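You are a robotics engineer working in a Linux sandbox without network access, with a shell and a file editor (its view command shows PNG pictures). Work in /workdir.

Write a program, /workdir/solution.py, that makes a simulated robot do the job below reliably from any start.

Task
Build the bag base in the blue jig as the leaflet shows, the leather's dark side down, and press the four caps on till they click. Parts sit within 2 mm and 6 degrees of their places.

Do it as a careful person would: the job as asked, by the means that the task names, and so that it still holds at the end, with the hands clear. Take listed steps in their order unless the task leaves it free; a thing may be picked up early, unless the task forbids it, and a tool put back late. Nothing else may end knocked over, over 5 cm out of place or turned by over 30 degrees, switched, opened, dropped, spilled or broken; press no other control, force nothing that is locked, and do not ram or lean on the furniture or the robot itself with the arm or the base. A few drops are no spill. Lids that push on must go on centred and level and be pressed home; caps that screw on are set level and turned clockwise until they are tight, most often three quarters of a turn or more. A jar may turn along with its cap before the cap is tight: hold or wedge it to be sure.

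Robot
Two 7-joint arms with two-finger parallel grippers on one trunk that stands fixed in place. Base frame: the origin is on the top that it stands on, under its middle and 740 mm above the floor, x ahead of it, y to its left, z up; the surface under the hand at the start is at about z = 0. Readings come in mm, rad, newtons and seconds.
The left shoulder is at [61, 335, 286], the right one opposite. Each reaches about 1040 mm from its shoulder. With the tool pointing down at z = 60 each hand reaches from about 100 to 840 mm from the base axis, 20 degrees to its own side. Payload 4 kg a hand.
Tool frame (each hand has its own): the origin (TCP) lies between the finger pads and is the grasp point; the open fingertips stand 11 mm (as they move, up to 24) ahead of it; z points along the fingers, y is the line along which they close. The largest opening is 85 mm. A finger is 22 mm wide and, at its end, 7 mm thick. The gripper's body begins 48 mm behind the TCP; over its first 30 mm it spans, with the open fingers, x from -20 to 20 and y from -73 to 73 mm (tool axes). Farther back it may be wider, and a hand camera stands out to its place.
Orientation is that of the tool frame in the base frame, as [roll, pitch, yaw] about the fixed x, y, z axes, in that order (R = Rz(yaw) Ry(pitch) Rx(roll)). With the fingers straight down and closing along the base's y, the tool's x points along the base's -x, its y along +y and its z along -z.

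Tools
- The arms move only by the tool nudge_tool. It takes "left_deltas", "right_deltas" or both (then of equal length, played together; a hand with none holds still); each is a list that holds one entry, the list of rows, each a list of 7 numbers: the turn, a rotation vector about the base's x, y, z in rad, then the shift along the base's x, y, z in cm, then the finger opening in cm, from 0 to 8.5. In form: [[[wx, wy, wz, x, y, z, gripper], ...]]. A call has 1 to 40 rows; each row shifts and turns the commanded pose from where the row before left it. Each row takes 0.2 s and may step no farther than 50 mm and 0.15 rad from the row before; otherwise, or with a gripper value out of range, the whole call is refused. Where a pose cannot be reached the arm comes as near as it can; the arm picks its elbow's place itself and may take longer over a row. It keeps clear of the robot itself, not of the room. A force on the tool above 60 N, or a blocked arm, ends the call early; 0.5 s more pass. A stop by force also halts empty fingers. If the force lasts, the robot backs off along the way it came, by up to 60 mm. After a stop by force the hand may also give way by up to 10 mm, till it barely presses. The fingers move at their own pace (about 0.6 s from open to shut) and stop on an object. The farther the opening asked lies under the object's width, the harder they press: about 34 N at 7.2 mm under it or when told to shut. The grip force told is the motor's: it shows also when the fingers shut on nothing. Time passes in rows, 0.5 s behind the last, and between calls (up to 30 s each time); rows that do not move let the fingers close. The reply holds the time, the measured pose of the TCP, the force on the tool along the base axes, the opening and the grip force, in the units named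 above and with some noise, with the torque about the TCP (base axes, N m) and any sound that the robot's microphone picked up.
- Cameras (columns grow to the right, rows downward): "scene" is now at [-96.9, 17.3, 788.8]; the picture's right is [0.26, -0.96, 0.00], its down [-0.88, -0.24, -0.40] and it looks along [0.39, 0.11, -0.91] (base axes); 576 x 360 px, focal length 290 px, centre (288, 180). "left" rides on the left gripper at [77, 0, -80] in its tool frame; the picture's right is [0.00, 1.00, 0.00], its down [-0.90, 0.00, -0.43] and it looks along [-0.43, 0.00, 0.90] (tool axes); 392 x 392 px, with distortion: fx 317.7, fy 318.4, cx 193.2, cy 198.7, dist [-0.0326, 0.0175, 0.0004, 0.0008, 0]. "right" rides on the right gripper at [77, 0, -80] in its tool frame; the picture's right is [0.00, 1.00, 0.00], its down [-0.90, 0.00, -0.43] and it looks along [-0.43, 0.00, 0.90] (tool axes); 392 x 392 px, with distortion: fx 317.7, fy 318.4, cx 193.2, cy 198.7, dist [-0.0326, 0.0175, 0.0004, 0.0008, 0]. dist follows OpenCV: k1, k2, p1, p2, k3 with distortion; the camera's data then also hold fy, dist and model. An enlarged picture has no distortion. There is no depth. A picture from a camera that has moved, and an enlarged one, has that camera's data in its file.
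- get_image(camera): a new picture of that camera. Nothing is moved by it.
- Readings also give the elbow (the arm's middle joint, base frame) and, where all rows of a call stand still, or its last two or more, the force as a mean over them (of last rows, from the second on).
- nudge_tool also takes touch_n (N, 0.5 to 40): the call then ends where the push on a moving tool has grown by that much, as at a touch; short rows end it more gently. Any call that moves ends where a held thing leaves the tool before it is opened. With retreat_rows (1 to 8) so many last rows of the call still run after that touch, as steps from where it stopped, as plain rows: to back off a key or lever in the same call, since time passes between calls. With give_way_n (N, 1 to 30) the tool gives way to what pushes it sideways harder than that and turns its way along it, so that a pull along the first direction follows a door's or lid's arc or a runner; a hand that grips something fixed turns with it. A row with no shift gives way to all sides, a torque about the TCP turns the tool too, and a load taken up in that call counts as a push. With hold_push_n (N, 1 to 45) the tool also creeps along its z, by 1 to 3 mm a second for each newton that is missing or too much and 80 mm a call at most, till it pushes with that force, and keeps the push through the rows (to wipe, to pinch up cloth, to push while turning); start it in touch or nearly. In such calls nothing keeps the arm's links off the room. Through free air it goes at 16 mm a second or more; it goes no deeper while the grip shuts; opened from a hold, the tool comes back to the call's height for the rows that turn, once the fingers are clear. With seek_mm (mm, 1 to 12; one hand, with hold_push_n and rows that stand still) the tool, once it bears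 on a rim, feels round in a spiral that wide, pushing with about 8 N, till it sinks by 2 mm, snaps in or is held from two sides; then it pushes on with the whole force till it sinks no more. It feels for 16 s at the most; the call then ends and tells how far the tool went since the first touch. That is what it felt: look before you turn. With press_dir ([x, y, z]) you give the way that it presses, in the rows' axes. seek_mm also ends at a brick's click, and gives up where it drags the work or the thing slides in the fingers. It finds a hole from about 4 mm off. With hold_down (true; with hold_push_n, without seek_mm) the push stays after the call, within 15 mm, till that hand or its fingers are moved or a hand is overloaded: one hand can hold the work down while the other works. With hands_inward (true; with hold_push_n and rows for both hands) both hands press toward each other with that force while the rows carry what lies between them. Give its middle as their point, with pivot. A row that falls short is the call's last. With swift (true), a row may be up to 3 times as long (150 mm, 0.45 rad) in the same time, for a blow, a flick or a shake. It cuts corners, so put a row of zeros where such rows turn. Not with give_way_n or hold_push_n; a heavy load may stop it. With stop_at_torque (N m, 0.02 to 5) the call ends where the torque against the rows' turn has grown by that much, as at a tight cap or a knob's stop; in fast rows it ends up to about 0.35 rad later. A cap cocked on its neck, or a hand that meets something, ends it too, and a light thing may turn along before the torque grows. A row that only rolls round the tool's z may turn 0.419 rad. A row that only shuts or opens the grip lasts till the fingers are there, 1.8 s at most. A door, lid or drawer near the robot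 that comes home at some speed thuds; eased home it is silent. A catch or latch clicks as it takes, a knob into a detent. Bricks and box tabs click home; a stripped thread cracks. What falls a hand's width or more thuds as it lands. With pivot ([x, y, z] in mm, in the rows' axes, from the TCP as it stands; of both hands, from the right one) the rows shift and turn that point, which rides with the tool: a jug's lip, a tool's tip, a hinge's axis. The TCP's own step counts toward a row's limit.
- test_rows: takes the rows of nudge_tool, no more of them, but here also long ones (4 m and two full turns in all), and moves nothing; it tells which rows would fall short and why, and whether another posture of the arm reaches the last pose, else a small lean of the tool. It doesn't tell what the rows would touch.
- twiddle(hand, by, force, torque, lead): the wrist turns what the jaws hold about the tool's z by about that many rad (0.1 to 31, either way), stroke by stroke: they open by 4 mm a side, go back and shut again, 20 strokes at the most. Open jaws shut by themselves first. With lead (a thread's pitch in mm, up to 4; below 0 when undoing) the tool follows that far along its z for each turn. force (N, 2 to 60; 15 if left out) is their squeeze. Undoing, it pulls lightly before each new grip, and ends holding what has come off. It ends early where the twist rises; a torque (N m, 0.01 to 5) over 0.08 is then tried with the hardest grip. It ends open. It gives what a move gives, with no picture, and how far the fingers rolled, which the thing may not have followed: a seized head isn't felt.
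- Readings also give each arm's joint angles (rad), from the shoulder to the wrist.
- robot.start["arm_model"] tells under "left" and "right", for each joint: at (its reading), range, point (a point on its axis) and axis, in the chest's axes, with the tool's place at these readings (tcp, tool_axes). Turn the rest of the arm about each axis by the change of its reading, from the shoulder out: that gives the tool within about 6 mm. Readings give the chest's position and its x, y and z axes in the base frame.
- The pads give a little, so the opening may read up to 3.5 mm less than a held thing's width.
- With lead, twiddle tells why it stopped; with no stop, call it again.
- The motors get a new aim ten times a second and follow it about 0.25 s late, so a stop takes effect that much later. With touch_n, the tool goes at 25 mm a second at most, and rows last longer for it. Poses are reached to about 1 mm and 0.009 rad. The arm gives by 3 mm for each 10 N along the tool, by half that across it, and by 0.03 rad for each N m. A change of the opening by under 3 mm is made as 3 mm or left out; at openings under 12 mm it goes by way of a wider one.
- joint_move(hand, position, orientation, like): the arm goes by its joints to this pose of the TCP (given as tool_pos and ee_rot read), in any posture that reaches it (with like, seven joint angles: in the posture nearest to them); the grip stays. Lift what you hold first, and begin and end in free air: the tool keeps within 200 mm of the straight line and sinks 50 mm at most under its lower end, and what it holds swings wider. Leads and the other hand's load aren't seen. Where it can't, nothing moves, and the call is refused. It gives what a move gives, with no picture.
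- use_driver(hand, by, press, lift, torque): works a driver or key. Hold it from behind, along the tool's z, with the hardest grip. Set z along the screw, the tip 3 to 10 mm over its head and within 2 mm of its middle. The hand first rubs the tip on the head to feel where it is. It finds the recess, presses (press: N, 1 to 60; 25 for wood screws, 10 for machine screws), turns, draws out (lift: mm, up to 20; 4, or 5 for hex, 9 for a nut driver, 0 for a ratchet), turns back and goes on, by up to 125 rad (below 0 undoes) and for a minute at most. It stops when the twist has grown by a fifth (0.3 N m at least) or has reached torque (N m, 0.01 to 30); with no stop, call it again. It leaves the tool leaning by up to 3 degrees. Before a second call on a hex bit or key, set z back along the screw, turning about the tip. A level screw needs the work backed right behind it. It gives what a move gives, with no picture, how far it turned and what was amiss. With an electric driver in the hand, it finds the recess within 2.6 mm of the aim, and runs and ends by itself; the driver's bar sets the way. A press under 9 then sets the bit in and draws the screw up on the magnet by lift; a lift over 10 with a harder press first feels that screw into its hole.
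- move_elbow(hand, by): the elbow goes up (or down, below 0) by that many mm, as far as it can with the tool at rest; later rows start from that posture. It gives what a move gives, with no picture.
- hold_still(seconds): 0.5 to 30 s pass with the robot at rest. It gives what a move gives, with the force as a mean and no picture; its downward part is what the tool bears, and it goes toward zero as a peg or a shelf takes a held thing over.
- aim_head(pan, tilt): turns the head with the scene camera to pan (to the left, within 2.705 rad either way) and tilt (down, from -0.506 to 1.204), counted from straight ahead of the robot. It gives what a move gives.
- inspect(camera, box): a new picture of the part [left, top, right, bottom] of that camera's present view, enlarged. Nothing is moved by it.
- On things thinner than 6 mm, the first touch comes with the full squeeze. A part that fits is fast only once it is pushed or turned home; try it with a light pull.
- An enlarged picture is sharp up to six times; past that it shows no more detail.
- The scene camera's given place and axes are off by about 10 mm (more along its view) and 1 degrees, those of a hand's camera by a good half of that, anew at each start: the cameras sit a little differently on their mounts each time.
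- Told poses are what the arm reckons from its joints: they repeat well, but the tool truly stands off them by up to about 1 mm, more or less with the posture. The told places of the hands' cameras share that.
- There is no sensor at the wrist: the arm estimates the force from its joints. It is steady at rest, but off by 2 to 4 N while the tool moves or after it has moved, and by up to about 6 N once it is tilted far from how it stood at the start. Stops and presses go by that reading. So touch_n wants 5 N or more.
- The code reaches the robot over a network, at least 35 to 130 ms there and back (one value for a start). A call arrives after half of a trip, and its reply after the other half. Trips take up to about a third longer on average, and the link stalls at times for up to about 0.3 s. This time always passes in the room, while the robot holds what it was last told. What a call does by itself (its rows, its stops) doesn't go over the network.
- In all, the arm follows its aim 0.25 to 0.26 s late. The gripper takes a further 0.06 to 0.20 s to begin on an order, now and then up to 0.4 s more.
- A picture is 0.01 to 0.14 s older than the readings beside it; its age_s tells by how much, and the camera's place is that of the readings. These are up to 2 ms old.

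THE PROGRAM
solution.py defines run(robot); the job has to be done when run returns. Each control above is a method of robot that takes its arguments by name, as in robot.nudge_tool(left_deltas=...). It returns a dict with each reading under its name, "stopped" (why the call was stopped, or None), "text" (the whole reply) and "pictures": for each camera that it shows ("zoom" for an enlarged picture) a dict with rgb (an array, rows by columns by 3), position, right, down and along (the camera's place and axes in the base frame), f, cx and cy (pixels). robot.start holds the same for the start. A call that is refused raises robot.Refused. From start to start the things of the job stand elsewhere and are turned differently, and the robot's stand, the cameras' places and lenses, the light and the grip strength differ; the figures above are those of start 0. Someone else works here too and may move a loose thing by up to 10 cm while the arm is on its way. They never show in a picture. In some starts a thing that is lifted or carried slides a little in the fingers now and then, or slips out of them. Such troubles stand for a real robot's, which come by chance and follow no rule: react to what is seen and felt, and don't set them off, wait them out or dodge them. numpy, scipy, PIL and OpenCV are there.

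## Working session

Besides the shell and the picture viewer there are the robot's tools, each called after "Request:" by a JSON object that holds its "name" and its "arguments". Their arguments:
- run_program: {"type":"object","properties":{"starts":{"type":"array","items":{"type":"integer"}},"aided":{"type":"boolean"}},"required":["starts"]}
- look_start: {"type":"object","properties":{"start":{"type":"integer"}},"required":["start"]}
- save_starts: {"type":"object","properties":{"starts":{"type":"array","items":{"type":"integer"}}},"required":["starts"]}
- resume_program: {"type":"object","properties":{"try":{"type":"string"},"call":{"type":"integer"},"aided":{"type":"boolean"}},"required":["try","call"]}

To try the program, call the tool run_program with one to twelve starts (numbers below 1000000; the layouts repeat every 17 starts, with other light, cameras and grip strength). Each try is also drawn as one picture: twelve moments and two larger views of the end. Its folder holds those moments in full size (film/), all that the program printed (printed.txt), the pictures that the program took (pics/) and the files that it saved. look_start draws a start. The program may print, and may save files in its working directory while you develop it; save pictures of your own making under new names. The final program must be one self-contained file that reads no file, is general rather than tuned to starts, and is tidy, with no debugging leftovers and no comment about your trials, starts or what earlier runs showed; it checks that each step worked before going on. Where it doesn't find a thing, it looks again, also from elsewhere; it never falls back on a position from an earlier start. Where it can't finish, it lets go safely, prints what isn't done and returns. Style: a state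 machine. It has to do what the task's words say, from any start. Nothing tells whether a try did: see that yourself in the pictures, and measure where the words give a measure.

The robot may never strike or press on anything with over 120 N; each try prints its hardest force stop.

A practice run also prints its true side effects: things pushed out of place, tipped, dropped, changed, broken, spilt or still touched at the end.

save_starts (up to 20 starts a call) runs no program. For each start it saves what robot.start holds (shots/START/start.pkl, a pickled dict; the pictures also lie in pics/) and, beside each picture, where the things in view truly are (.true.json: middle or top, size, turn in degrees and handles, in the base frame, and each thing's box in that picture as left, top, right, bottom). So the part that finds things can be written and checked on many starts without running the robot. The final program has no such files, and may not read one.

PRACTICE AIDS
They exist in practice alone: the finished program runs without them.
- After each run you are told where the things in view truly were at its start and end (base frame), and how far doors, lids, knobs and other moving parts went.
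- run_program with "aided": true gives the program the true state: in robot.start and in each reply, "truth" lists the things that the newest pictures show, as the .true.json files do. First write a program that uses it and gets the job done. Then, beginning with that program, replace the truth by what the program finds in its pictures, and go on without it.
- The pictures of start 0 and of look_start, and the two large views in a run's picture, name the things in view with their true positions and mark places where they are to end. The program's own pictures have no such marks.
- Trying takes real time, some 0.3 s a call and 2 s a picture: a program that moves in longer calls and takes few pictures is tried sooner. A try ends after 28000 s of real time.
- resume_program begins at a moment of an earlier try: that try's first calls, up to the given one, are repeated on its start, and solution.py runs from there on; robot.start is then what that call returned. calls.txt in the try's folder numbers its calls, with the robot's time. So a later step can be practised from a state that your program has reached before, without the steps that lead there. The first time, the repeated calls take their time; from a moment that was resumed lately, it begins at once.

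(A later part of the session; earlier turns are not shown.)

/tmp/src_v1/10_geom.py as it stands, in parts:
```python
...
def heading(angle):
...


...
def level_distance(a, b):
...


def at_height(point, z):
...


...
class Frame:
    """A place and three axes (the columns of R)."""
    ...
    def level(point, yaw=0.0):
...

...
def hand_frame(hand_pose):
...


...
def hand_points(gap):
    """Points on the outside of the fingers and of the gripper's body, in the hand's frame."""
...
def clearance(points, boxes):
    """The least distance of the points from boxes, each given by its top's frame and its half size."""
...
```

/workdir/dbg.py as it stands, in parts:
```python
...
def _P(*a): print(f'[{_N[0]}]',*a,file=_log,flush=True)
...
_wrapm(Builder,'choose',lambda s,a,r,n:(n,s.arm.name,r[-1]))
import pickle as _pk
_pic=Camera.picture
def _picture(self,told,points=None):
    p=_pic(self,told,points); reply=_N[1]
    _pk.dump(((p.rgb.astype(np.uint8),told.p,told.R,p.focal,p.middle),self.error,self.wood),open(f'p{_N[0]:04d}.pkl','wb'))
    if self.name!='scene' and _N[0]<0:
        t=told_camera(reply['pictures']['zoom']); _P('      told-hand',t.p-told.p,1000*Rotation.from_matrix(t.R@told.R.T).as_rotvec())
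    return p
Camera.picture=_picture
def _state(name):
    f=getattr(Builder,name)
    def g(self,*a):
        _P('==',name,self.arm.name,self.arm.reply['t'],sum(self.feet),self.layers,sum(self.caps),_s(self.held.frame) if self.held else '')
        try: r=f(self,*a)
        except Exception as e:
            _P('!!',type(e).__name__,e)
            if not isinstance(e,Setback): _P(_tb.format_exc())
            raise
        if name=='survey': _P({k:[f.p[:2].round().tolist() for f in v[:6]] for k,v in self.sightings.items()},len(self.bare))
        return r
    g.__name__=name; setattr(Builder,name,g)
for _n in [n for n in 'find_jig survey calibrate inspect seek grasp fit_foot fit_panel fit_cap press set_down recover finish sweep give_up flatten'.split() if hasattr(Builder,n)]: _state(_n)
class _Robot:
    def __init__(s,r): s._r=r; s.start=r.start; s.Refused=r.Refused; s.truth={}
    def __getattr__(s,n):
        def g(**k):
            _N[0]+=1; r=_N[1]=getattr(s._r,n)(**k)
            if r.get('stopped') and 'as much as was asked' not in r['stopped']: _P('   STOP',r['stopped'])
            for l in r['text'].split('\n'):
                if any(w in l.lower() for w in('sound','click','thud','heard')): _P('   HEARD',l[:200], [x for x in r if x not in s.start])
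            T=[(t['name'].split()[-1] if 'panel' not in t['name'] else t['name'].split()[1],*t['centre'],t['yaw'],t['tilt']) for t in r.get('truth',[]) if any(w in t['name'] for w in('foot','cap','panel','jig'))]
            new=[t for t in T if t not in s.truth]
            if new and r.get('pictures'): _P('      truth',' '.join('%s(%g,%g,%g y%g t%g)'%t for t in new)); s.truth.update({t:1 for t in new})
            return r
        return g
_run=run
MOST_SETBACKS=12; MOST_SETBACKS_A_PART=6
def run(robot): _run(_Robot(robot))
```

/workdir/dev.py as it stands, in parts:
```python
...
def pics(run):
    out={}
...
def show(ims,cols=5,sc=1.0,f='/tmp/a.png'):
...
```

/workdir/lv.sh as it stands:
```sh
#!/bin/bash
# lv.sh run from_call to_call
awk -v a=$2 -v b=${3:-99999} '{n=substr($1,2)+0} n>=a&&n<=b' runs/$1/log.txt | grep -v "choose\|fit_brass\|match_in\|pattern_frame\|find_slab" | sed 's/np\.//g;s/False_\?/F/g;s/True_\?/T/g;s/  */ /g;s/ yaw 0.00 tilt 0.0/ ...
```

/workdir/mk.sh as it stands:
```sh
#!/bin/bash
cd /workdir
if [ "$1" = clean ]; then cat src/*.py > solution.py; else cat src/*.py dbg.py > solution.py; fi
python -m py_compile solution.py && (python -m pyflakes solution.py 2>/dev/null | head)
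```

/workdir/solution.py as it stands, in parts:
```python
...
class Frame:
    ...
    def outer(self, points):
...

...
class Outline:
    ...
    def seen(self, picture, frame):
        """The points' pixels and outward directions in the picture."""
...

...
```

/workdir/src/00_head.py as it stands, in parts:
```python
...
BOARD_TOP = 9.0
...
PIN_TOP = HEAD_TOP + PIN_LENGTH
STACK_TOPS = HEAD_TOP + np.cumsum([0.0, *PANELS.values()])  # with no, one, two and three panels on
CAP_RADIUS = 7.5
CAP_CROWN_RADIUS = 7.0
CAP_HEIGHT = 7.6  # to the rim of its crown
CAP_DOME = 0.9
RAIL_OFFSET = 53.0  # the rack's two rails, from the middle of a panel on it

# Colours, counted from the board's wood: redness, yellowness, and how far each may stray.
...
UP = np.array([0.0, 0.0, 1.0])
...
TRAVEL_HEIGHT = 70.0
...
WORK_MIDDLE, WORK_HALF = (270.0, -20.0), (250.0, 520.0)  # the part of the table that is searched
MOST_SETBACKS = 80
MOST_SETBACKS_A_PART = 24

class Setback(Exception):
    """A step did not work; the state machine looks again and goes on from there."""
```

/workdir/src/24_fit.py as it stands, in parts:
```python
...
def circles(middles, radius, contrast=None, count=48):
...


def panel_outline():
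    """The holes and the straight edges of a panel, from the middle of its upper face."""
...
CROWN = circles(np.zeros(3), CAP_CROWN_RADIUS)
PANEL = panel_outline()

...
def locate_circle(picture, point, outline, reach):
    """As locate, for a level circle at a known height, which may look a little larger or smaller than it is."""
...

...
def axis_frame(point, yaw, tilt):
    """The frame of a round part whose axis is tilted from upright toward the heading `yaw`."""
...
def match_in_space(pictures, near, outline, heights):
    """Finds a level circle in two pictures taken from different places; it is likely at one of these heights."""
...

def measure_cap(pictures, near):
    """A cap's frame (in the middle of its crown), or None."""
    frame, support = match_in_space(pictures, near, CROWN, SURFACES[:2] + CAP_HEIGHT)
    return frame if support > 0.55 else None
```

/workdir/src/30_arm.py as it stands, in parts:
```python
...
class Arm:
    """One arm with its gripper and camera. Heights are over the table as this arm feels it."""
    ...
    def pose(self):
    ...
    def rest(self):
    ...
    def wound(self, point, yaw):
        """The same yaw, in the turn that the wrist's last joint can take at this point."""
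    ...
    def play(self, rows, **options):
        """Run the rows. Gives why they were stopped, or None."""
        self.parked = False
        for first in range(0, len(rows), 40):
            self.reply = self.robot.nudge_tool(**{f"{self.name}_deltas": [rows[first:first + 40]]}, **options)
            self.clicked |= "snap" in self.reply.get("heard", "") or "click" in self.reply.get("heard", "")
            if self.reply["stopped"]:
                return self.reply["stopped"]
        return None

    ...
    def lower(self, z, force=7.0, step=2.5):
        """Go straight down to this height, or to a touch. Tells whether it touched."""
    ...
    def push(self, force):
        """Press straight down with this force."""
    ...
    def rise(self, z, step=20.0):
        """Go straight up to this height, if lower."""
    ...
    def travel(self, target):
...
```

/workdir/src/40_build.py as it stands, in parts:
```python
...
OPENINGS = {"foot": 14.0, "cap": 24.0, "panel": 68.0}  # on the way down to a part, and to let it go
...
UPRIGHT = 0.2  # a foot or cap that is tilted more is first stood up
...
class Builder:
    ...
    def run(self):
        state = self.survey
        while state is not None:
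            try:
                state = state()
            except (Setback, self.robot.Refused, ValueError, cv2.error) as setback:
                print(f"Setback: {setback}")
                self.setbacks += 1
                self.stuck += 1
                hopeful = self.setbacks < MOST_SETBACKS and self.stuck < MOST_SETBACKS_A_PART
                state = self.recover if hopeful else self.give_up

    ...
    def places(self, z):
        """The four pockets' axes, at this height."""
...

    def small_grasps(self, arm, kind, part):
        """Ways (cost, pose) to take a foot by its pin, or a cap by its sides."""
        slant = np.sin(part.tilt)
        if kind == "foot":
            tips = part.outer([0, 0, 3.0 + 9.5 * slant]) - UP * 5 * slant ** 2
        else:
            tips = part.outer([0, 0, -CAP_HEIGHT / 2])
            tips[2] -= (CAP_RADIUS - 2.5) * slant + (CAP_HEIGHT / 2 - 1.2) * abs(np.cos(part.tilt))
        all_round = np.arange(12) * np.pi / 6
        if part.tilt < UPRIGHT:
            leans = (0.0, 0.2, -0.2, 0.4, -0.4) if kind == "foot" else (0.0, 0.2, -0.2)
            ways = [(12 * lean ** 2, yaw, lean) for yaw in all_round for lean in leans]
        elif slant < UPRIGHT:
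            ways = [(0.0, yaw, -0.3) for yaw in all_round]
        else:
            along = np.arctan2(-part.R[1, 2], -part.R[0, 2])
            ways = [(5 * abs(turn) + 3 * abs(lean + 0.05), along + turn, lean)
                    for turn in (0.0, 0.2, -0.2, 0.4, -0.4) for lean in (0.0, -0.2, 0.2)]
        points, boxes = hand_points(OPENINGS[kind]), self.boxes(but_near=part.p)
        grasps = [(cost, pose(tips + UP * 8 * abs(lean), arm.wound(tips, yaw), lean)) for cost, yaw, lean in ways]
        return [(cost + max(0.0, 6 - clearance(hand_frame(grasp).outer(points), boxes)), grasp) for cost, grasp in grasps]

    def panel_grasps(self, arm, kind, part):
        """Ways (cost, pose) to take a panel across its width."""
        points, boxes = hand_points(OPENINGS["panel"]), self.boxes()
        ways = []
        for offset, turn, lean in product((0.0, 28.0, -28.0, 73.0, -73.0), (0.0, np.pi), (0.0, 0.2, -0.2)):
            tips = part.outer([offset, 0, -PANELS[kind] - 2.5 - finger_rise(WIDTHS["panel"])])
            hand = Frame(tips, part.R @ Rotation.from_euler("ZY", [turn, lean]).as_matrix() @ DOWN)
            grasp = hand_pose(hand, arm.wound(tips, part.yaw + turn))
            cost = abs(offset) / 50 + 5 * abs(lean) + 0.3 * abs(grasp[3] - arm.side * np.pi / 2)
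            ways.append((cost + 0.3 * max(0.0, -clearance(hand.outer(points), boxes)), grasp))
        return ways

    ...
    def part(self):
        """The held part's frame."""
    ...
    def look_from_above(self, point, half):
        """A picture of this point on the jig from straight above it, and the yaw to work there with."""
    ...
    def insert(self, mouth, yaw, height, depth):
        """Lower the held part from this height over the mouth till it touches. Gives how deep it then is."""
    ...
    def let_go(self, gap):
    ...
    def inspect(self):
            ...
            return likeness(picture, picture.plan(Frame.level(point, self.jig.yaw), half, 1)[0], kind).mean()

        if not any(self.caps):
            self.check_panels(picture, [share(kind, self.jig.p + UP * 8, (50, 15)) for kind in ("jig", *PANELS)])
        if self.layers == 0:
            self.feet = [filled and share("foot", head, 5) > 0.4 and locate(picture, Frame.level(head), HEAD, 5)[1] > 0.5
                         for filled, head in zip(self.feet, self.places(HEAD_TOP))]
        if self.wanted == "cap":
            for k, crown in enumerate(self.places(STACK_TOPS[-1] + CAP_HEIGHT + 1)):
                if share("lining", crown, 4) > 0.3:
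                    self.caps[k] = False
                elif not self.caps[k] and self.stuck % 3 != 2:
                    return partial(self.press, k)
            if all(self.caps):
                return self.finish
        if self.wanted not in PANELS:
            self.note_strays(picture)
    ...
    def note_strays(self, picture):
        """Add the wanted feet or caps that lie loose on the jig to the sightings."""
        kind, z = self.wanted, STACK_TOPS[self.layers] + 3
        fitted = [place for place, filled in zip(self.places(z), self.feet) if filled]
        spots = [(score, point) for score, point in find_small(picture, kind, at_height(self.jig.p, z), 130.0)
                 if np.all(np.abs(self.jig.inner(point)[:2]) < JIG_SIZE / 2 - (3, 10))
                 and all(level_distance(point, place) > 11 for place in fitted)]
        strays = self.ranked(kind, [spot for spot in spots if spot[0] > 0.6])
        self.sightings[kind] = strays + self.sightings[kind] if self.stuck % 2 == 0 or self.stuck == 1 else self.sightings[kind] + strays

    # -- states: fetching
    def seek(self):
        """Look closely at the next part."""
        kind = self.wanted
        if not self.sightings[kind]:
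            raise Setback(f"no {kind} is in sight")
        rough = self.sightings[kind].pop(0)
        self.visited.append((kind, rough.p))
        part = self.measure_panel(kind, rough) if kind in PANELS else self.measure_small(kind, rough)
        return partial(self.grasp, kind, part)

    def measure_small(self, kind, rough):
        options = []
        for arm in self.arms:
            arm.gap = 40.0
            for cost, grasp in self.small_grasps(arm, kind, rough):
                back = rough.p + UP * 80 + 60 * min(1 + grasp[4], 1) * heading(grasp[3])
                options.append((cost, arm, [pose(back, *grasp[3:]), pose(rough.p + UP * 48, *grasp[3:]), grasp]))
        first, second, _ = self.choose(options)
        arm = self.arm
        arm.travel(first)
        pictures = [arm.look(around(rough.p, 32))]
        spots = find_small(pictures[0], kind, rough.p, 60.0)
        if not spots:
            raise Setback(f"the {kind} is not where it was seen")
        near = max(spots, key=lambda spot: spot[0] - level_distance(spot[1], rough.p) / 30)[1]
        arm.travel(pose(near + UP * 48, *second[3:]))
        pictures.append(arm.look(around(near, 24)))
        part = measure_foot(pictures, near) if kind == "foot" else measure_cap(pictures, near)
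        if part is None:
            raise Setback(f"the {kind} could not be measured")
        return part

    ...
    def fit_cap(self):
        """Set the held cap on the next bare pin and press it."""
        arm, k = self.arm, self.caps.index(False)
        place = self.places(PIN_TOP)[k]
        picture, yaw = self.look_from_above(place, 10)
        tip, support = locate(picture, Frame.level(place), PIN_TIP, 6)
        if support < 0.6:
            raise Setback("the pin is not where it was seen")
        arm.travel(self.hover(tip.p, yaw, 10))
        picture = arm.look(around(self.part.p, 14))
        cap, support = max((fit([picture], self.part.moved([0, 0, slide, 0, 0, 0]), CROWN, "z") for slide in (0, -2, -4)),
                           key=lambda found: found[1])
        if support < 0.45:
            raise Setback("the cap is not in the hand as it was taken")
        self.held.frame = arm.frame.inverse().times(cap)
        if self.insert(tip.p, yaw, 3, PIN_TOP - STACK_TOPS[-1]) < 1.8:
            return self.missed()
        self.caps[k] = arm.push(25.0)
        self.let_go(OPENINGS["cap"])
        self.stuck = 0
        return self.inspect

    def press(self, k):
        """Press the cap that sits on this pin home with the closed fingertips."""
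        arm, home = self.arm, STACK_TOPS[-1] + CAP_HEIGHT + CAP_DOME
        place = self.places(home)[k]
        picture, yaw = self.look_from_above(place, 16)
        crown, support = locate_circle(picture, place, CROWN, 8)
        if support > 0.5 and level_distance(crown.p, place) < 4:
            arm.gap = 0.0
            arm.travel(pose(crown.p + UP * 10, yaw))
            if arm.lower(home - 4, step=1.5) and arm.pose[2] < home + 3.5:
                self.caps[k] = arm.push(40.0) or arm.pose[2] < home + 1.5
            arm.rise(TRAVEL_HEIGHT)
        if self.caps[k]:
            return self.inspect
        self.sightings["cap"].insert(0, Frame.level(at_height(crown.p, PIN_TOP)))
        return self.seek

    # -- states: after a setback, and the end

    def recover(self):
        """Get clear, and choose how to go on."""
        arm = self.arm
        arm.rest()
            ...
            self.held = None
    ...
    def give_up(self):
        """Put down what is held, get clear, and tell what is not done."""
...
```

```bash
cd /workdir && grep -H -B4 "heard: pop" runs/0*/log.txt | cut -c1-190; python - <<'E'
def sub(f,a,b,n=1):
    s=open(f).read(); assert s.count(a)>=1,(f,a); open(f,'w').write(s.replace(a,b) if n==0 else s.replace(a,b,n))
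sub('src/30_arm.py','''            self.clicked |= "snap" in self.reply.get("heard", "") or "click" in self.reply.get("heard", "")''',
'''            self.clicked |= any(sound in str(self.reply.get("heard")) for sound in ("snap", "click"))''')
sub('src/00_head.py','''CAP_DOME = 0.9
''','''CAP_DOME = 0.9
CAP_HOME = PIN_TOP + 4.0  # the rim of its crown, once it has clicked
''')
sub('src/40_build.py','''        self.caps[k] = arm.push(25.0)
        self.let_go(OPENINGS["cap"])
        self.stuck = 0
''','''        arm.clicked = False
        arm.push(25.0)
        self.let_go(OPENINGS["cap"])
        self.caps[k], self.stuck = arm.clicked, 0
''')
sub('src/40_build.py','''            tips = part.outer([0, 0, 3.0 + 9.5 * slant]) - UP * 5 * slant ** 2
''','''            tips = part.outer([0, 0, 3.0 + 9.5 * slant]) - UP * 5 * slant ** 2
''')
sub('dbg.py','''import pickle as _pk
''','''import pickle as _pk
_move=Arm.move
def _mv(self,*path,**k):
    try: return _move(self,*path,**k)
    except Setback as e:
        if 'short' in str(e): _P('   SHORT',path[-1],self.pose-path[-1],[l for l in self.reply['text'].split('\\n') if 'short' in l or 'reach' in l])
        raise
Arm.move=_mv
_fw=Arm.feel_way_in
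def _f(self):
    r=_fw(self); _P('   feel',r,self.pose,[l[:300] for l in self.reply['text'].split('\\n') if 'seek' in l or 'felt' in l or 'sank' in l]); return r
Arm.feel_way_in=_f
def _enc(x,seen):
    if isinstance(x,(Frame,Arm,Camera,Held,Builder)):
        if id(x) in seen: return ('@ref',id(x))
        seen.add(id(x)); return ('@'+type(x).__name__,id(x),{k:_enc(v,seen) for k,v in x.__dict__.items() if k not in('robot','reply')})
    if isinstance(x,dict): return {k:_enc(v,seen) for k,v in x.items() if k!='rgb'} | ({'rgb':np.zeros(np.shape(x['rgb']),np.uint8)} if 'rgb' in x else {})
    if isinstance(x,(list,tuple)): return type(x)(_enc(v,seen) for v in x)
    return x
def _dec(x,robot,seen):
    if isinstance(x,tuple) and x and isinstance(x[0],str) and x[0].startswith('@'):
        if x[0]=='@ref': return seen[x[1]]
        o=seen[x[1]]=object.__new__(globals()[x[0][1:]]); o.__dict__.update({k:_dec(v,robot,seen) for k,v in x[2].items()})
        if x[0] in('@Arm','@Camera','@Builder'): o.robot=robot
        if x[0]=='@Arm': o.reply=robot.start
        return o
    if isinstance(x,dict): return {k:_dec(v,robot,seen) for k,v in x.items()}
    if isinstance(x,(list,tuple)): return type(x)(_dec(v,robot,seen) for v in x)
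    return x
import zlib as _z, base64 as _b
_RESUME=None
''')
sub('dbg.py','''        try: r=f(self,*a)
''','''        if _N[0]>60: open(f's{_N[0]:04d}.txt','w').write(_b.b64encode(_z.compress(_pk.dumps((_N[0],name,_enc((self,a),set()))))).decode())
        try: r=f(self,*a)
''')
sub('dbg.py','''def run(robot): _run(_Robot(robot))''','''def _go(b,state):
    b.survey,keep=(lambda: (b.__dict__.pop('survey'),state())[1]),None
    b.run()
def _first(b,state): return state
def run(robot):
    robot=_Robot(robot)
    if not _RESUME: return _run(robot)
    _N[0],name,x=_pk.loads(_z.decompress(_b.b64decode(_RESUME)))
    b,a=_dec(x,robot,{})
    for arm in b.arms: arm.rest()
    b.stuck=b.setbacks=0
    _go(b,_first(b,partial(getattr(b,name),*a)))
''')
open('mk.sh','w').write('''#!/bin/bash
# mk.sh [clean | RUN CALL [extra.py]]
cd /workdir
if [ "$1" = clean ]; then cat src/*.py > solution.py; else cat src/*.py dbg.py > solution.py; fi
if [ -n "$2" ]; then echo "_RESUME='$(cat runs/$1/s$(printf %04d $2).txt)'" >> solution.py; fi
if [ -n "$3" ]; then cat $3 >> solution.py; fi
if [ -n "$X" ]; then cat $X >> solution.py; fi
python -m py_compile solution.py && (python -m pyflakes solution.py 2>/dev/null | head)
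''')
E
```

```text
runs/021_start2/log.txt-[652] !! Setback the pin is not where it was seen
runs/021_start2/log.txt-[652] == recover right 790.0 4 3 1 F([ 0.44 -0.   -6.18] yaw 180.00 tilt 180.0)
runs/021_start2/log.txt-[653] == set_down right 791.1 4 3 1 F([ 0.44 -0.   -6.18] yaw 180.00 tilt 180.0)
runs/021_start2/log.txt-[654]    choose 1 right [320.44 -20.    10.42  -0.     0.     0.  ]
runs/021_start2/log.txt:[657]    HEARD heard: pop ["right joints allow a turn about the tool's z of", 'heard']
```

```bash
cd /workdir && python - <<'E'
def sub(f,a,b,n=1):
    s=open(f).read(); assert s.count(a)>=1,(f,a); open(f,'w').write(s.replace(a,b) if n==0 else s.replace(a,b,n))
def between(f,a,b,new):
    s=open(f).read(); i=s.index(a); j=s.index(b,i); open(f,'w').write(s[:i]+new+s[j:])
B='src/40_build.py'
between(B,'    def press(self, k):','    # -- states: after a setback','''    def press(self, k):
        """Press the cap that sits on this pin home with the closed fingertips."""
        arm, place = self.arm, self.places(CAP_HOME)[k]
        picture, yaw = self.look_from_above(place, 16)
        crown, support = locate_circle(picture, place, CROWN, 8)
        if support > 0.5 and level_distance(crown.p, place) < 4:
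            arm.gap, arm.clicked = 0.0, False
            arm.travel(pose(crown.p + UP * 12, yaw))
            if arm.lower(CAP_HOME - 3, step=1.5) and arm.pose[2] < CAP_HOME + CAP_DOME + 3.5:
                arm.push(32.0)
            home = abs(arm.pose[2] - CAP_HOME - CAP_DOME) < 1
            arm.rise(TRAVEL_HEIGHT)
            self.caps[k] = home or arm.clicked
        if self.caps[k]:
            return self.inspect
        self.sightings["cap"].insert(0, Frame.level(at_height(crown.p, PIN_TOP)))
        return self.seek

''')
sub(B,'''            for k, crown in enumerate(self.places(STACK_TOPS[-1] + CAP_HEIGHT + 1)):''','''            for k, crown in enumerate(self.places(CAP_HOME)):''')
sub(B,'''        return partial(self.grasp, kind, part)
''','''        if kind == "cap" and np.linalg.norm((self.places(CAP_HOME) - part.p) / (3, 3, 2), axis=1).min() < 1:
            raise Setback("that cap is on its pin already")
        return partial(self.grasp, kind, part)
''')
sub(B,'''        self.sightings[kind] = strays + self.sightings[kind] if self.stuck % 2 == 0 or self.stuck == 1 else self.sightings[kind] + strays
''','''        others = self.sightings[kind]
        self.sightings[kind] = others + strays if self.stuck % 3 == 2 else strays + others
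''')
between(B,'    def small_grasps(self','    def panel_grasps','''    def small_grasps(self, arm, kind, part):
        """Ways (cost, pose) to take a foot by its pin, or a cap by its sides."""
        slant, all_round = np.sin(part.tilt), np.arange(12) * np.pi / 6
        if part.tilt < UPRIGHT:
            leans = (0.0, 0.2, -0.2, 0.4, -0.4) if kind == "foot" else (0.0, 0.2, -0.2)
            ways = [(12 * lean ** 2, yaw, lean, 0.0) for yaw in all_round for lean in leans]
        elif slant < UPRIGHT:
            ways = [(0.0, yaw, -0.3, 0.0) for yaw in all_round]
        else:
            along = np.arctan2(-part.R[1, 2], -part.R[0, 2])
            ways = [(5 * abs(turn) + 3 * abs(lean + 0.05), along + turn, lean, turn)
                    for turn in (0.0, 0.2, -0.2, 0.4, -0.4) for lean in (0.0, -0.2, 0.2)]
        points, boxes = hand_points(OPENINGS[kind]), self.boxes(but_near=part.p)
        grasps = []
        for cost, yaw, lean, turn in ways:
            if kind == "foot":
                tips = part.outer([0, 0, 3.0 + 9.5 * slant + 9 * abs(turn)]) - UP * 5 * slant ** 2
            else:
                tips = part.outer([0, 0, -CAP_HEIGHT / 2])
                tips[2] -= (CAP_RADIUS - 2.5) * slant + (CAP_HEIGHT / 2 - 1.5) * abs(np.cos(part.tilt))
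            grasp = pose(tips + UP * 8 * abs(lean), arm.wound(tips, yaw), lean)
            grasps.append((cost + max(0.0, 6 - clearance(hand_frame(grasp).outer(points), boxes)), grasp))
        return grasps

''')
sub(B,'''                back = rough.p + UP * 80 + 60 * min(1 + grasp[4], 1) * heading(grasp[3])
                options.append((cost, arm, [pose(back, *grasp[3:]), pose(rough.p + UP * 48, *grasp[3:]), grasp]))
''','''                steps = ((0.0, 60 * min(1 + grasp[4], 1) * heading(grasp[3])),
                         *((0.5, 55 * heading(grasp[3] + side)) for side in (1.5, -1.5)))
                options += [(cost + more, arm, [pose(rough.p + UP * 80 + step, *grasp[3:]),
                                                pose(rough.p + UP * 48, *grasp[3:]), grasp]) for more, step in steps]
''')
sub(B,'''        state = self.survey
        while state is not None:
            try:
                state = state()
''','''        state, steps = self.survey, 0
        while state is not None:
            steps += 1
            try:
                state = state() if steps < MOST_STEPS else self.give_up()
''')
sub('src/00_head.py','''MOST_SETBACKS = 80
''','''MOST_STEPS = 800
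MOST_SETBACKS = 80
''')
E
./mk.sh
```

```text
(no output)
```

Request:
{"name": "run_program", "arguments": {"starts": [8,2], "aided": true}}

```text
start 8: the program ran to its end; ended at 809 s after 651 calls; force stops 0; side effects: none; picture: runs/022_start8/film.png
truly, at the start (base frame, mm): brown leather panel middle [348.0, 223.0, 23.0], turned -90.0 degrees; grey stiffener panel middle [172.0, 223.0, 23.0], turned -90.0 degrees; red lining panel middle [260.0, 223.0, 23.0], turned -90.0 degrees; brass bag foot middle [345.0, -199.0, 21.0], turned -140.0 degrees; thread spool middle [635.0, -407.0, 32.0], turned -90.0 degrees; thread spool middle [650.0, -487.0, 32.0], turned -90.0 degrees; thread spool middle [640.0, -567.0, 32.0], turned -90.0 degrees; bag base board middle [260.0, -47.0, 11.0], turned -90.0 degrees; blue base jig middle [220.0, -47.0, 19.0], turned -90.0 degrees; bag base leaflet middle [503.0, 305.0, 133.0], turned -91.0 degrees
truly, at the end (base frame, mm): brown leather panel middle [219.0, -48.0, 34.0], turned -90.0 degrees; grey stiffener panel middle [219.0, -48.0, 37.0], turned -90.0 degrees; red lining panel middle [220.0, -48.0, 40.0], turned -90.0 degrees; brass bag foot middle [205.0, 27.0, 35.0], turned -120.0 degrees; silver rivet cap middle [235.0, 27.0, 47.0], turned -65.0 degrees; silver rivet cap middle [205.0, 27.0, 47.0], turned -29.0 degrees; silver rivet cap middle [204.0, -123.0, 47.0], turned 29.0 degrees; silver rivet cap middle [235.0, -123.0, 47.0], turned -30.0 degrees; bag base leaflet middle [503.0, 305.0, 133.0], turned -91.0 degrees
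Setback: the foot could not be measured
Setback: the cap is not where it was seen
Setback: the cap is not where it was seen
Setback: the cap is not where it was seen
Setback: the cap is not where it was seen
Setback: the cap is not where it was seen
Setback: the cap is not where it was seen
Setback: the cap is not where it was seen
Setback: the cap is not where it was seen
The bag base is built, and its four caps are pressed home.

start 2: the program ran to its end; ended at 866 s after 781 calls; force stops 0; side effects: none; picture: runs/022_start2/film.png
truly, at the start (base frame, mm): brown leather panel middle [348.0, 273.0, 23.0], turned -90.0 degrees; grey stiffener panel middle [172.0, 273.0, 23.0], turned -90.0 degrees; red lining panel middle [260.0, 273.0, 23.0], turned -90.0 degrees; brass bag foot middle [165.0, -238.0, 21.0], turned 81.0 degrees; brass bag foot middle [373.0, -256.0, 21.0], turned -48.0 degrees; silver rivet cap middle [290.0, -337.0, 19.0], turned -90.0 degrees; bag base leaflet middle [572.0, 265.0, 133.0], turned -91.0 degrees; thread spool middle [635.0, -357.0, 32.0], turned -90.0 degrees; thread spool middle [650.0, -437.0, 32.0], turned -90.0 degrees; bag base board middle [260.0, 3.0, 11.0], turned -90.0 degrees; thread spool middle [640.0, -517.0, 32.0], turned -90.0 degrees; blue base jig middle [220.0, 3.0, 19.0], turned -90.0 degrees
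truly, at the end (base frame, mm): brown leather panel middle [220.0, 3.0, 34.0], turned -91.0 degrees; grey stiffener panel middle [220.0, 3.0, 37.0], turned -91.0 degrees; red lining panel middle [220.0, 3.0, 40.0], turned -91.0 degrees; brass bag foot middle [235.0, -72.0, 35.0], turned 110.0 degrees; silver rivet cap middle [205.0, -72.0, 48.0], turned -90.0 degrees; silver rivet cap middle [236.0, 79.0, 47.0], turned -67.0 degrees; silver rivet cap middle [206.0, 78.0, 47.0], turned -64.0 degrees; bag base leaflet middle [572.0, 265.0, 133.0], turned -91.0 degrees
The foot did not go in.
Setback: the right arm was stopped: stopped in row 4 (right hand): the held thing left the tool; the commanded pose is now the measured one
Setback: the right arm was stopped: stopped in row 6 (right hand): the held thing left the tool; the commanded pose is now the measured one
Setback: the fingers missed the cap
Setback: the fingers missed the cap
Setback: the cap is not where it was seen
Setback: the cap could not be measured
Setback: no way to reach it
Not done: 0 feet, 0 panels and 1 caps are still to be fitted.
```

```bash
cd /workdir; grep  '!!\|leather.*cap\|measure_cap' runs/022_start8/log.txt | sed 's/.*.cap.: /caps /' | cut -c1-170; echo; W=200 ./lv.sh 022_start2 600 800 | grep -v "locate\|settle\|fit x\|fit z" | sed "s/{'leather.*'cap'://" | tail -62
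```

```text
caps [[314.0, -282.0], [312.0, -231.0], [317.0, -334.0], [318.0, -384.0], [151.0, -283.0], [151.0, -259.0]]} 51
[92] !! Setback the foot could not be measured
caps [[297.0, -289.0], [296.0, -238.0], [299.0, -339.0], [302.0, -390.0], [135.0, -266.0], [135.0, -290.0]]} 44
[344] !! Setback the cap is not where it was seen
caps [[297.0, -289.0], [296.0, -238.0], [300.0, -340.0], [302.0, -390.0], [129.0, 336.0], [273.0, -433.0]]} 142
[366] !! Setback the cap is not where it was seen
caps [[297.0, -289.0], [296.0, -238.0], [300.0, -340.0], [302.0, -390.0], [128.0, 336.0], [273.0, -433.0]]} 143
[391]     measure_cap -> F([ 289.98 -286.84   22.36] yaw 0.00 tilt 0.0)
[416]       truth leather(219,-48,34 y-90 t0) stiffener(219,-48,37 y-90 t0) lining(219,-48,40 y-90 t0) foot(204,27,35 y-120 t0) cap(204,27,47 y-29 t0)
[420] !! Setback the cap is not where it was seen
caps [[296.0, -238.0], [300.0, -340.0], [302.0, -390.0], [129.0, 336.0], [138.0, -272.0], [273.0, -433.0]]} 147
[442] !! Setback the cap is not where it was seen
caps [[296.0, -238.0], [300.0, -340.0], [302.0, -390.0], [129.0, 336.0], [273.0, -433.0], [138.0, -272.0]]} 147
[467]     measure_cap -> F([ 289.99 -236.89   22.71] yaw 0.00 tilt 0.0)
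[500] !! Setback the cap is not where it was seen
caps [[300.0, -340.0], [302.0, -390.0], [129.0, 336.0], [138.0, -272.0], [38.0, -345.0], [389.0, -286.0]]} 162
[522] !! Setback the cap is not where it was seen
caps [[300.0, -340.0], [302.0, -390.0], [128.0, 336.0], [138.0, -272.0], [273.0, -433.0], [389.0, -286.0]]} 163
[547]     measure_cap -> F([ 290.19 -337.07   22.34] yaw 0.00 tilt 0.0)
[578] !! Setback the cap is not where it was seen
caps [[302.0, -390.0], [129.0, 336.0], [138.0, -272.0], [38.0, -345.0], [389.0, -284.0], [390.0, -430.0]]} 159
[600] !! Setback the cap is not where it was seen
caps [[302.0, -390.0], [128.0, 336.0], [38.0, -345.0], [138.0, -272.0], [273.0, -433.0], [389.0, -284.0]]} 159
[625]     measure_cap -> F([ 289.81 -386.81   22.6 ] yaw 0.00 tilt 0.0)

[628] == seek right 766.4 4 3 3 
[632] !! Setback the cap is not where it was seen
[632] == recover right 773.8 4 3 3 
[634] grip (50.4,) 50.4 0.1
[634] == survey right 776.3 4 3 3 
[645]  [[388.0, -306.0], [169.0, -386.0], [129.0, 324.0], [40.0, -340.0], [388.0, -379.0], [23.0, -15.0]]} 182
[645] == inspect right 786.1 4 3 3 
[650] == seek right 797.7 4 3 3 
[657] measure_cap -> None
[657] !! Setback the cap could not be measured
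[657] == recover right 808.9 4 3 3 
[659] grip (50.4,) 50.4 0.1
[660] == survey right 812.9 4 3 3 
[671]  [[129.0, 324.0], [169.0, -386.0], [40.0, -340.0], [388.0, -379.0], [23.0, -15.0], [31.0, -1.0]]} 182
[671] == inspect right 820.0 4 3 3 
[676] == seek right 830.9 4 3 3 
[778] !! Setback no way to reach it
[778] == give_up left 860.3 4 3 3 
```

```bash
cd /workdir && W=200 ./lv.sh 022_start2 520 628 | grep -v "locate\|settle\|fit x\|fit z\|== rec\|== surv\|== insp" | sed "s/{'leather.*'cap'://" | tail -40; python -c "
from dev import *
P=pics('022_start8'); Q=pics('022_start2')
print([k for k in P if 335<k<370],[k for k in Q if 560<k<660])
show({**{k:P[k] for k in P if 335<k<346},**{k:Q[k] for k in Q if 560<k<660 and Q[k].rgb.shape[1]==392}},cols=5,sc=0.7)
"
```

```text
[525] measure_cap -> F([ 302.42 -246.64 30.42])
[525] == grasp right 628.6 4 3 3 
[529] lower 24.32 F [ 302.32 -246.67 23.4 -0.52 0. 0. ] [1.2, 0.4, -0.2] 24.0
[530] grip (0.0,) 0.0 21.6
[530] !! Setback the fingers missed the cap
[532] grip (10.0,) 10.0 0.1
[544]  [[308.0, -245.0], [388.0, -309.0], [129.0, 324.0], [168.0, -386.0], [40.0, -340.0], [388.0, -379.0]]} 181
[549] == seek right 654.7 4 3 3 
[556] measure_cap -> F([ 302.14 -246.68 30.86])
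[556] == grasp right 662.4 4 3 3 
[560] lower 24.76 F [ 302.17 -246.46 24. -0.53 0. 0. ] [1.4, -0.5, 0.6] 24.4
[561] grip (0.0,) 0.0 20.0
[561] !! Setback the fingers missed the cap
[563] grip (10.0,) 10.0 0.0
[575]  [[388.0, -308.0], [129.0, 323.0], [169.0, -387.0], [40.0, -340.0], [388.0, -379.0], [31.0, 7.0]]} 181
[580] == sweep right 689.1 4 3 3 
[628] == seek right 766.4 4 3 3 
[340, 344, 352, 353, 354, 355, 356, 357, 362, 366] [570, 571, 572, 573, 574, 575, 580, 588, 592, 596, 600, 604, 608, 616, 620, 624, 628, 632, 640, 641, 642, 643, 644, 645, 650, 654, 657]
```

View /tmp/a.png

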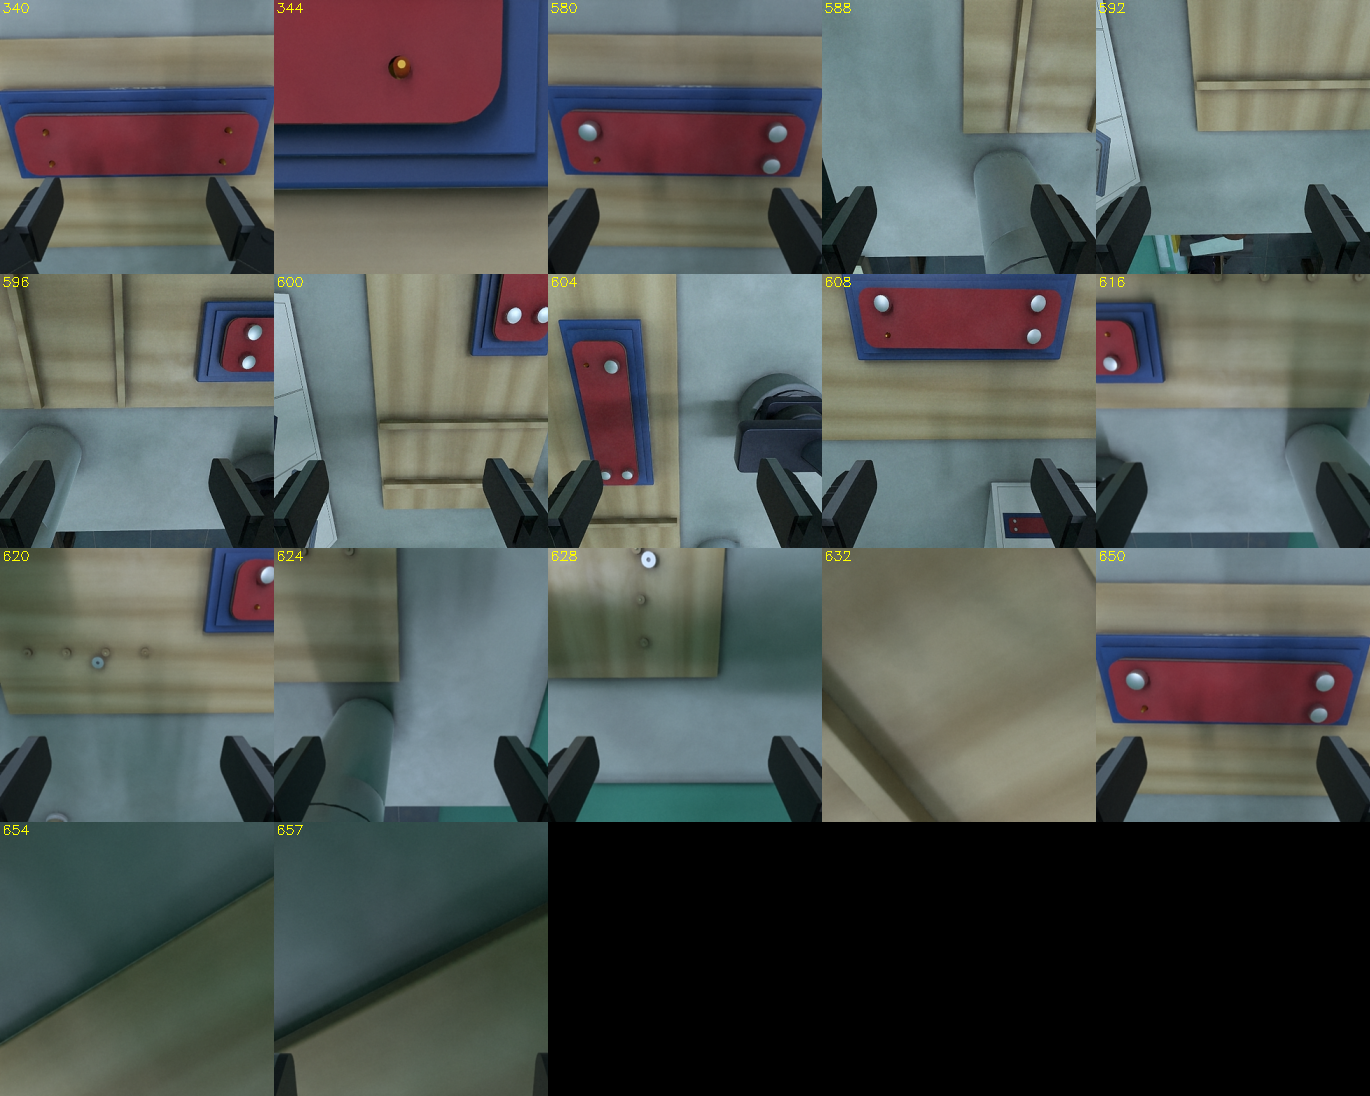

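```bash
cd /workdir && grep "truth.*cap" runs/022_start2/log.txt | tail -3 | cut -c1-200; python -c "
from dev import *
Q=pics('022_start2');P=pics('022_start8')
show({**{k:Q[k] for k in Q if 518<k<560 and Q[k].rgb.shape[1]==392 and k!=549},**{k:P[k] for k in P if 386<k<392}},cols=3,sc=1)
"
```

```text
[470]       truth cap(206,-71,60 y-90 t1)
[483]       truth stiffener(220,3,37 y-91 t0) lining(220,3,40 y-91 t0) cap(205,-72,48 y-90 t0)
[507]       truth cap(303,-248,13 y-138 t180)
```

View /tmp/a.png

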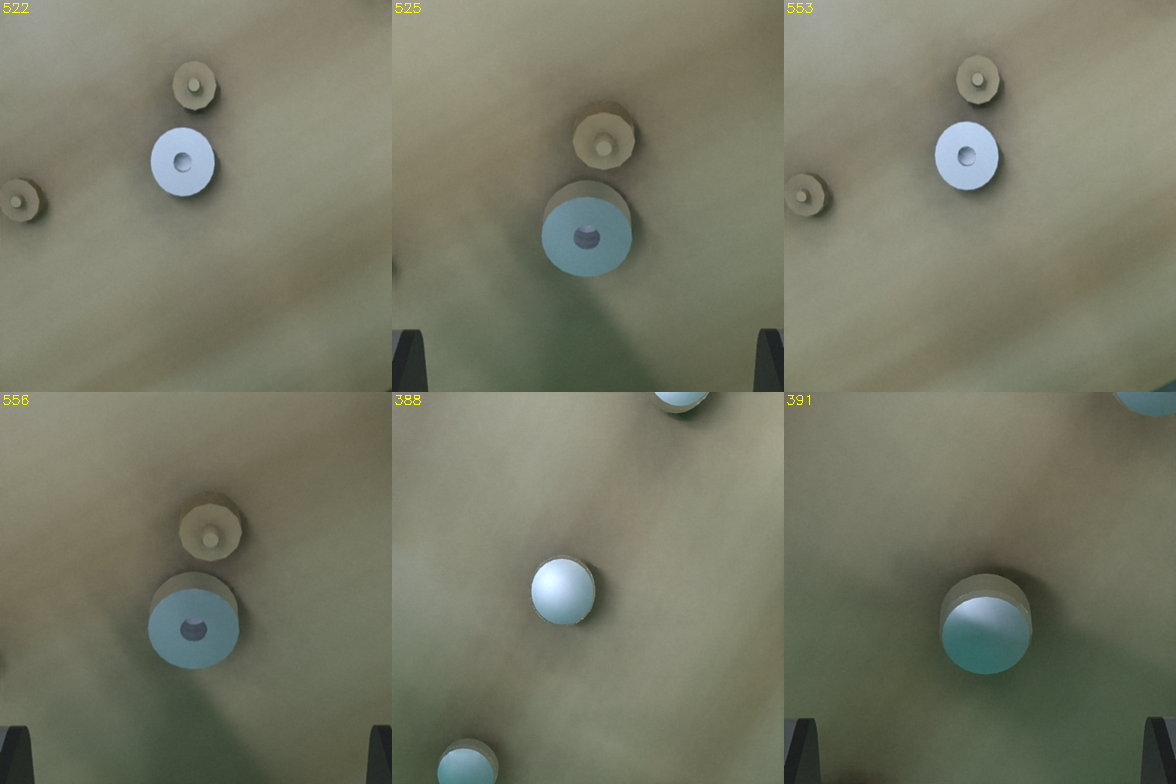

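```bash
cd /workdir && python - <<'E'
def sub(f,a,b,n=1):
    s=open(f).read(); assert s.count(a)>=1,(f,a); open(f,'w').write(s.replace(a,b) if n==0 else s.replace(a,b,n))
def between(f,a,b,new):
    s=open(f).read(); i=s.index(a); j=s.index(b,i) if b else len(s); open(f,'w').write(s[:i]+new+s[j:])
F='src/24_fit.py'
sub('src/00_head.py','CAP_HEIGHT =','BORE_RADIUS = 2.15\nCAP_HEIGHT =')
sub(F,'PANEL = panel_outline()','UNDERSIDE = circles(np.zeros(3), CAP_RADIUS) + circles(np.zeros(3), BORE_RADIUS, count=32)\nPANEL = panel_outline()')
between(F,'def measure_cap(',None,'''def measure_cap(pictures, near):
    """A cap's frame (in the middle of its crown), or None."""
    surfaces = np.array([0.0, BOARD_TOP, STACK_TOPS[-1]])
    upright, support = match_in_space(pictures, near, CROWN, surfaces + CAP_HEIGHT)
    face, share = match_in_space(pictures, near, UNDERSIDE, surfaces + CAP_HEIGHT + CAP_DOME)
    if share > 0.75:
        return axis_frame(face.p - UP * CAP_HEIGHT, 0.0, np.pi)
    return upright if support > 0.7 else None


''')
E
python -c "
from dev import *
Q=pics('022_start2');P=pics('022_start8')
for p,n in (([Q[522],Q[525]],(303,-248,14)),([Q[553],Q[556]],(303,-248,14)),([P[388],P[391]],(290,-287,14))):
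    n=np.array(n,float)
    for o in CROWN,UNDERSIDE:
        f,s=match_in_space(p,n,o,[0]); print(f.p,s)
"; grep -h match_in_space runs/02*/log.txt | awk '{print $NF}' | sort | uniq -c | tr '\n' ' '; ls runs/022_start2/s05*.txt; grep "==" runs/022_start2/log.txt | grep "\[5[0-2]"
```

```text
[ 302.41 -246.63   30.49] 0.5729166666666666
[ 302.81 -247.32   18.  ] 0.91875
[ 302.14 -246.68   30.86] 0.6145833333333334
[ 302.54 -247.39   18.44] 0.94375
[ 289.98 -286.84   22.36] 0.8125
[ 290.45 -287.62   12.62] 0.45
      1 0.22)       2 0.58)       1 0.59)       2 0.61)       2 0.62)       1 0.65)       1 0.67)       3 0.69)       1 0.74)       1 0.76)       1 0.77)       2 0.78)       1 0.79)       1 0.80)       1 0.81)       5 0.82)       2 0.83)       1 0.84)       2 0.85)       1 0.86)       4 0.89)       1 0.90)       4 0.92)       1 0.93)       2 0.94)       4 0.95)       1 0.98)       1 0.99)       1 1.00) runs/022_start2/s0502.txt
runs/022_start2/s0513.txt
runs/022_start2/s0518.txt
runs/022_start2/s0525.txt
runs/022_start2/s0530.txt
runs/022_start2/s0533.txt
runs/022_start2/s0544.txt
runs/022_start2/s0549.txt
runs/022_start2/s0556.txt
runs/022_start2/s0561.txt
runs/022_start2/s0564.txt
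runs/022_start2/s0575.txt
runs/022_start2/s0580.txt
[502] == survey right 604.7 4 3 3 
[513] == inspect right 610.3 4 3 3 
[518] == seek right 620.9 4 3 3 
[525] == grasp right 628.6 4 3 3 
```

```bash
cd /workdir && grep -h -B1 "measure_cap" runs/02*/log.txt | grep match_in | sed 's/yaw 0.00 tilt 0.0//; s/ *match_in_space -> //' | tr -s ' ' | tr '\n' ' '; sed -i 's/    if share > 0.75:/    if share > max(support, 0.65):/; s/    return upright if support > 0.7 else None/    return upright if support > 0.55 else None/' src/24_fit.py; cat > /tmp/x1.py <<'E'
MOST_SETBACKS=2
E
./mk.sh 022_start2 518 /tmp/x1.py
```

```text
[384](F([ 290.18 -187.06 22.65] ), 0.82) [420](F([ 290.05 -137.17 22.97] ), 0.82) [459](F([ 289.79 -286.94 23.2 ] ), 0.79) [493](F([ 289.8 -237.01 23.06] ), 0.80) [527](F([ 290.14 -236.98 22.73] ), 0.77) [577](F([ 290.06 -186.68 23.18] ), 0.83) [617](F([235.46 78.59 51.97] ), 0.92) [676](F([331.09 32.6 29.99] ), 0.59) [707](F([298.38 -5.93 37.82] ), 0.74) [492](F([ 290.13 -287.28 22.34] ), 0.82) [529](F([ 289.67 -237.1 23.15] ), 0.89) [561](F([ 290.05 -387.01 23.05] ), 0.83) [596](F([ 263.37 -202.72 16.6 ] ), 0.84) [636](F([ 289.89 -337.1 23.13] ), 0.82) [372](F([ 290.17 -286.84 22.96] ), 0.76) [406](F([ 290.17 -236.78 22.52] ), 0.78) [456](F([ 289.77 -186.63 23.07] ), 0.82) [490](F([ 290.27 -336.68 22.96] ), 0.69) [525](F([ 302.42 -246.64 30.42] ), 0.58) [556](F([ 302.14 -246.68 30.86] ), 0.61) [657](F([ 391.34 -336.93 7.6 ] ), 0.22) [391](F([ 289.98 -286.84 22.36] ), 0.81) [467](F([ 289.99 -236.89 22.71] ), 0.95) [547](F([ 290.19 -337.07 22.34] ), 0.92) [625](F([ 289.81 -386.81 22.6 ] ), 0.89) 
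```

Request:
{"name": "resume_program", "arguments": {"try": "022_start2", "call": 518, "aided": true}}

```text
start 2: the program ran to its end; ended at 674 s after 33 calls; force stops 0; side effects: none; picture: runs/023_start2/film.png
truly, at the start (base frame, mm): brown leather panel middle [348.0, 273.0, 23.0], turned -90.0 degrees; grey stiffener panel middle [172.0, 273.0, 23.0], turned -90.0 degrees; red lining panel middle [260.0, 273.0, 23.0], turned -90.0 degrees; brass bag foot middle [165.0, -238.0, 21.0], turned 81.0 degrees; brass bag foot middle [373.0, -256.0, 21.0], turned -48.0 degrees; silver rivet cap middle [290.0, -337.0, 19.0], turned -90.0 degrees; bag base leaflet middle [572.0, 265.0, 133.0], turned -91.0 degrees; thread spool middle [635.0, -357.0, 32.0], turned -90.0 degrees; thread spool middle [650.0, -437.0, 32.0], turned -90.0 degrees; bag base board middle [260.0, 3.0, 11.0], turned -90.0 degrees; thread spool middle [640.0, -517.0, 32.0], turned -90.0 degrees; blue base jig middle [220.0, 3.0, 19.0], turned -90.0 degrees
truly, at the end (base frame, mm): brown leather panel middle [220.0, 3.0, 34.0], turned -91.0 degrees; red lining panel middle [220.0, 3.0, 40.0], turned -91.0 degrees; silver rivet cap middle [319.0, -49.0, 16.0], turned 176.0 degrees; bag base leaflet middle [572.0, 265.0, 133.0], turned -91.0 degrees
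Setback: the right arm was stopped: stopped in row 11 (right hand): the arm was blocked (upper arm on something outside); the commanded pose is now the measured one
Setback: the right arm was stopped: stopped in row 11 (right hand): the arm was blocked (upper arm on something outside); the commanded pose is now the measured one
Not done: 0 feet, 0 panels and 1 caps are still to be fitted.
```

```bash
cd /workdir && cut -c1-200 runs/023_start2/log.txt; python -c "
from dev import *
Q=pics('023_start2')
import glob
fs=sorted(glob.glob('runs/023_start2/film/*.png')); print(len(fs))
show({**Q,**{f[-8:]:cv2.resize(np.array(Image.open(f).convert('RGB')),(392,294)) for f in fs[5:12:2]}},cols=4,sc=0.9)
"
```

```text
[520] == seek right 623.1 4 3 3 
[521]    choose 1 right [ 308.   -245.      7.9    -0.52    0.      0.  ]
[524]       truth leather(220,3,34 y-91 t0) stiffener(220,3,37 y-91 t0) lining(220,3,40 y-91 t0) foot(205,-72,35 y-131 t0) foot(236,79,35 y-31 t0) cap(303,-248,13 y-138 t180) jig(220,3,19 y-90 t0)
[527]     match_in_space -> (F([ 302.15 -246.72   30.34] yaw 0.00 tilt 0.0), 0.65)
[527]     match_in_space -> (F([ 302.87 -247.51   17.5 ] yaw 0.00 tilt 0.0), 0.77)
[527]     measure_cap -> F([ 302.87 -247.51    9.9 ] yaw 180.00 tilt 180.0)
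[527] == grasp right 630.8 4 3 3 
[528]    choose 1 right [ 302.87 -247.51   13.8    -1.05   -0.3     0.  ]
[530]    settle 1 [ 302.87 -247.51   23.8    -1.05   -0.3     0.  ] [ 0.   -0.32 -0.23 -1.4   0.    1.59]
[531]    lower 13.80 False [ 302.87 -247.33   12.97   -1.05   -0.3     0.  ] [1.9, -0.2, 0.8] 24.0
[532]    grip (0.0,) 13.9 26.8
[533] == set_down right 639.0 4 3 3 F([1.56 0.   2.95] yaw 0.00 tilt 17.3)
[534]    choose 1 right [320.    -3.34  16.72  -1.57   1.05   0.  ]
[536]    STOP stopped in row 11 (right hand): the arm was blocked (upper arm on something outside); the commanded pose is now the measured one
[536] !! Setback the right arm was stopped: stopped in row 11 (right hand): the arm was blocked (upper arm on something outside); the commanded pose is now the measured one
[536] == recover right 645.0 4 3 3 F([1.56 0.   2.95] yaw 0.00 tilt 17.3)
[538] == set_down right 646.9 4 3 3 F([1.56 0.   2.95] yaw 0.00 tilt 17.3)
[539]    choose 1 right [320.    -3.34  16.72  -1.57   1.05   0.  ]
[541]    STOP stopped in row 11 (right hand): the arm was blocked (upper arm on something outside); the commanded pose is now the measured one
[541] !! Setback the right arm was stopped: stopped in row 11 (right hand): the arm was blocked (upper arm on something outside); the commanded pose is now the measured one
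[541] == give_up right 653.2 4 3 3 F([1.56 0.   2.95] yaw 0.00 tilt 17.3)
[541] == set_down right 653.2 4 3 3 F([1.56 0.   2.95] yaw 0.00 tilt 17.3)
[542]    choose 1 right [320.   -43.34  16.72  -1.57   1.05   0.  ]
[544]    STOP stopped in row 10 (right hand): the arm was blocked (upper arm on something outside); the commanded pose is now the measured one
[544] !! Setback the right arm was stopped: stopped in row 10 (right hand): the arm was blocked (upper arm on something outside); the commanded pose is now the measured one
[545]    lower -5.00 True [319.73 -44.13  18.97  -1.55   0.88   0.02] [0.4, -1.1, 1.7] 13.9
[547]    grip (85.0,) 85.2 0.1
12
```

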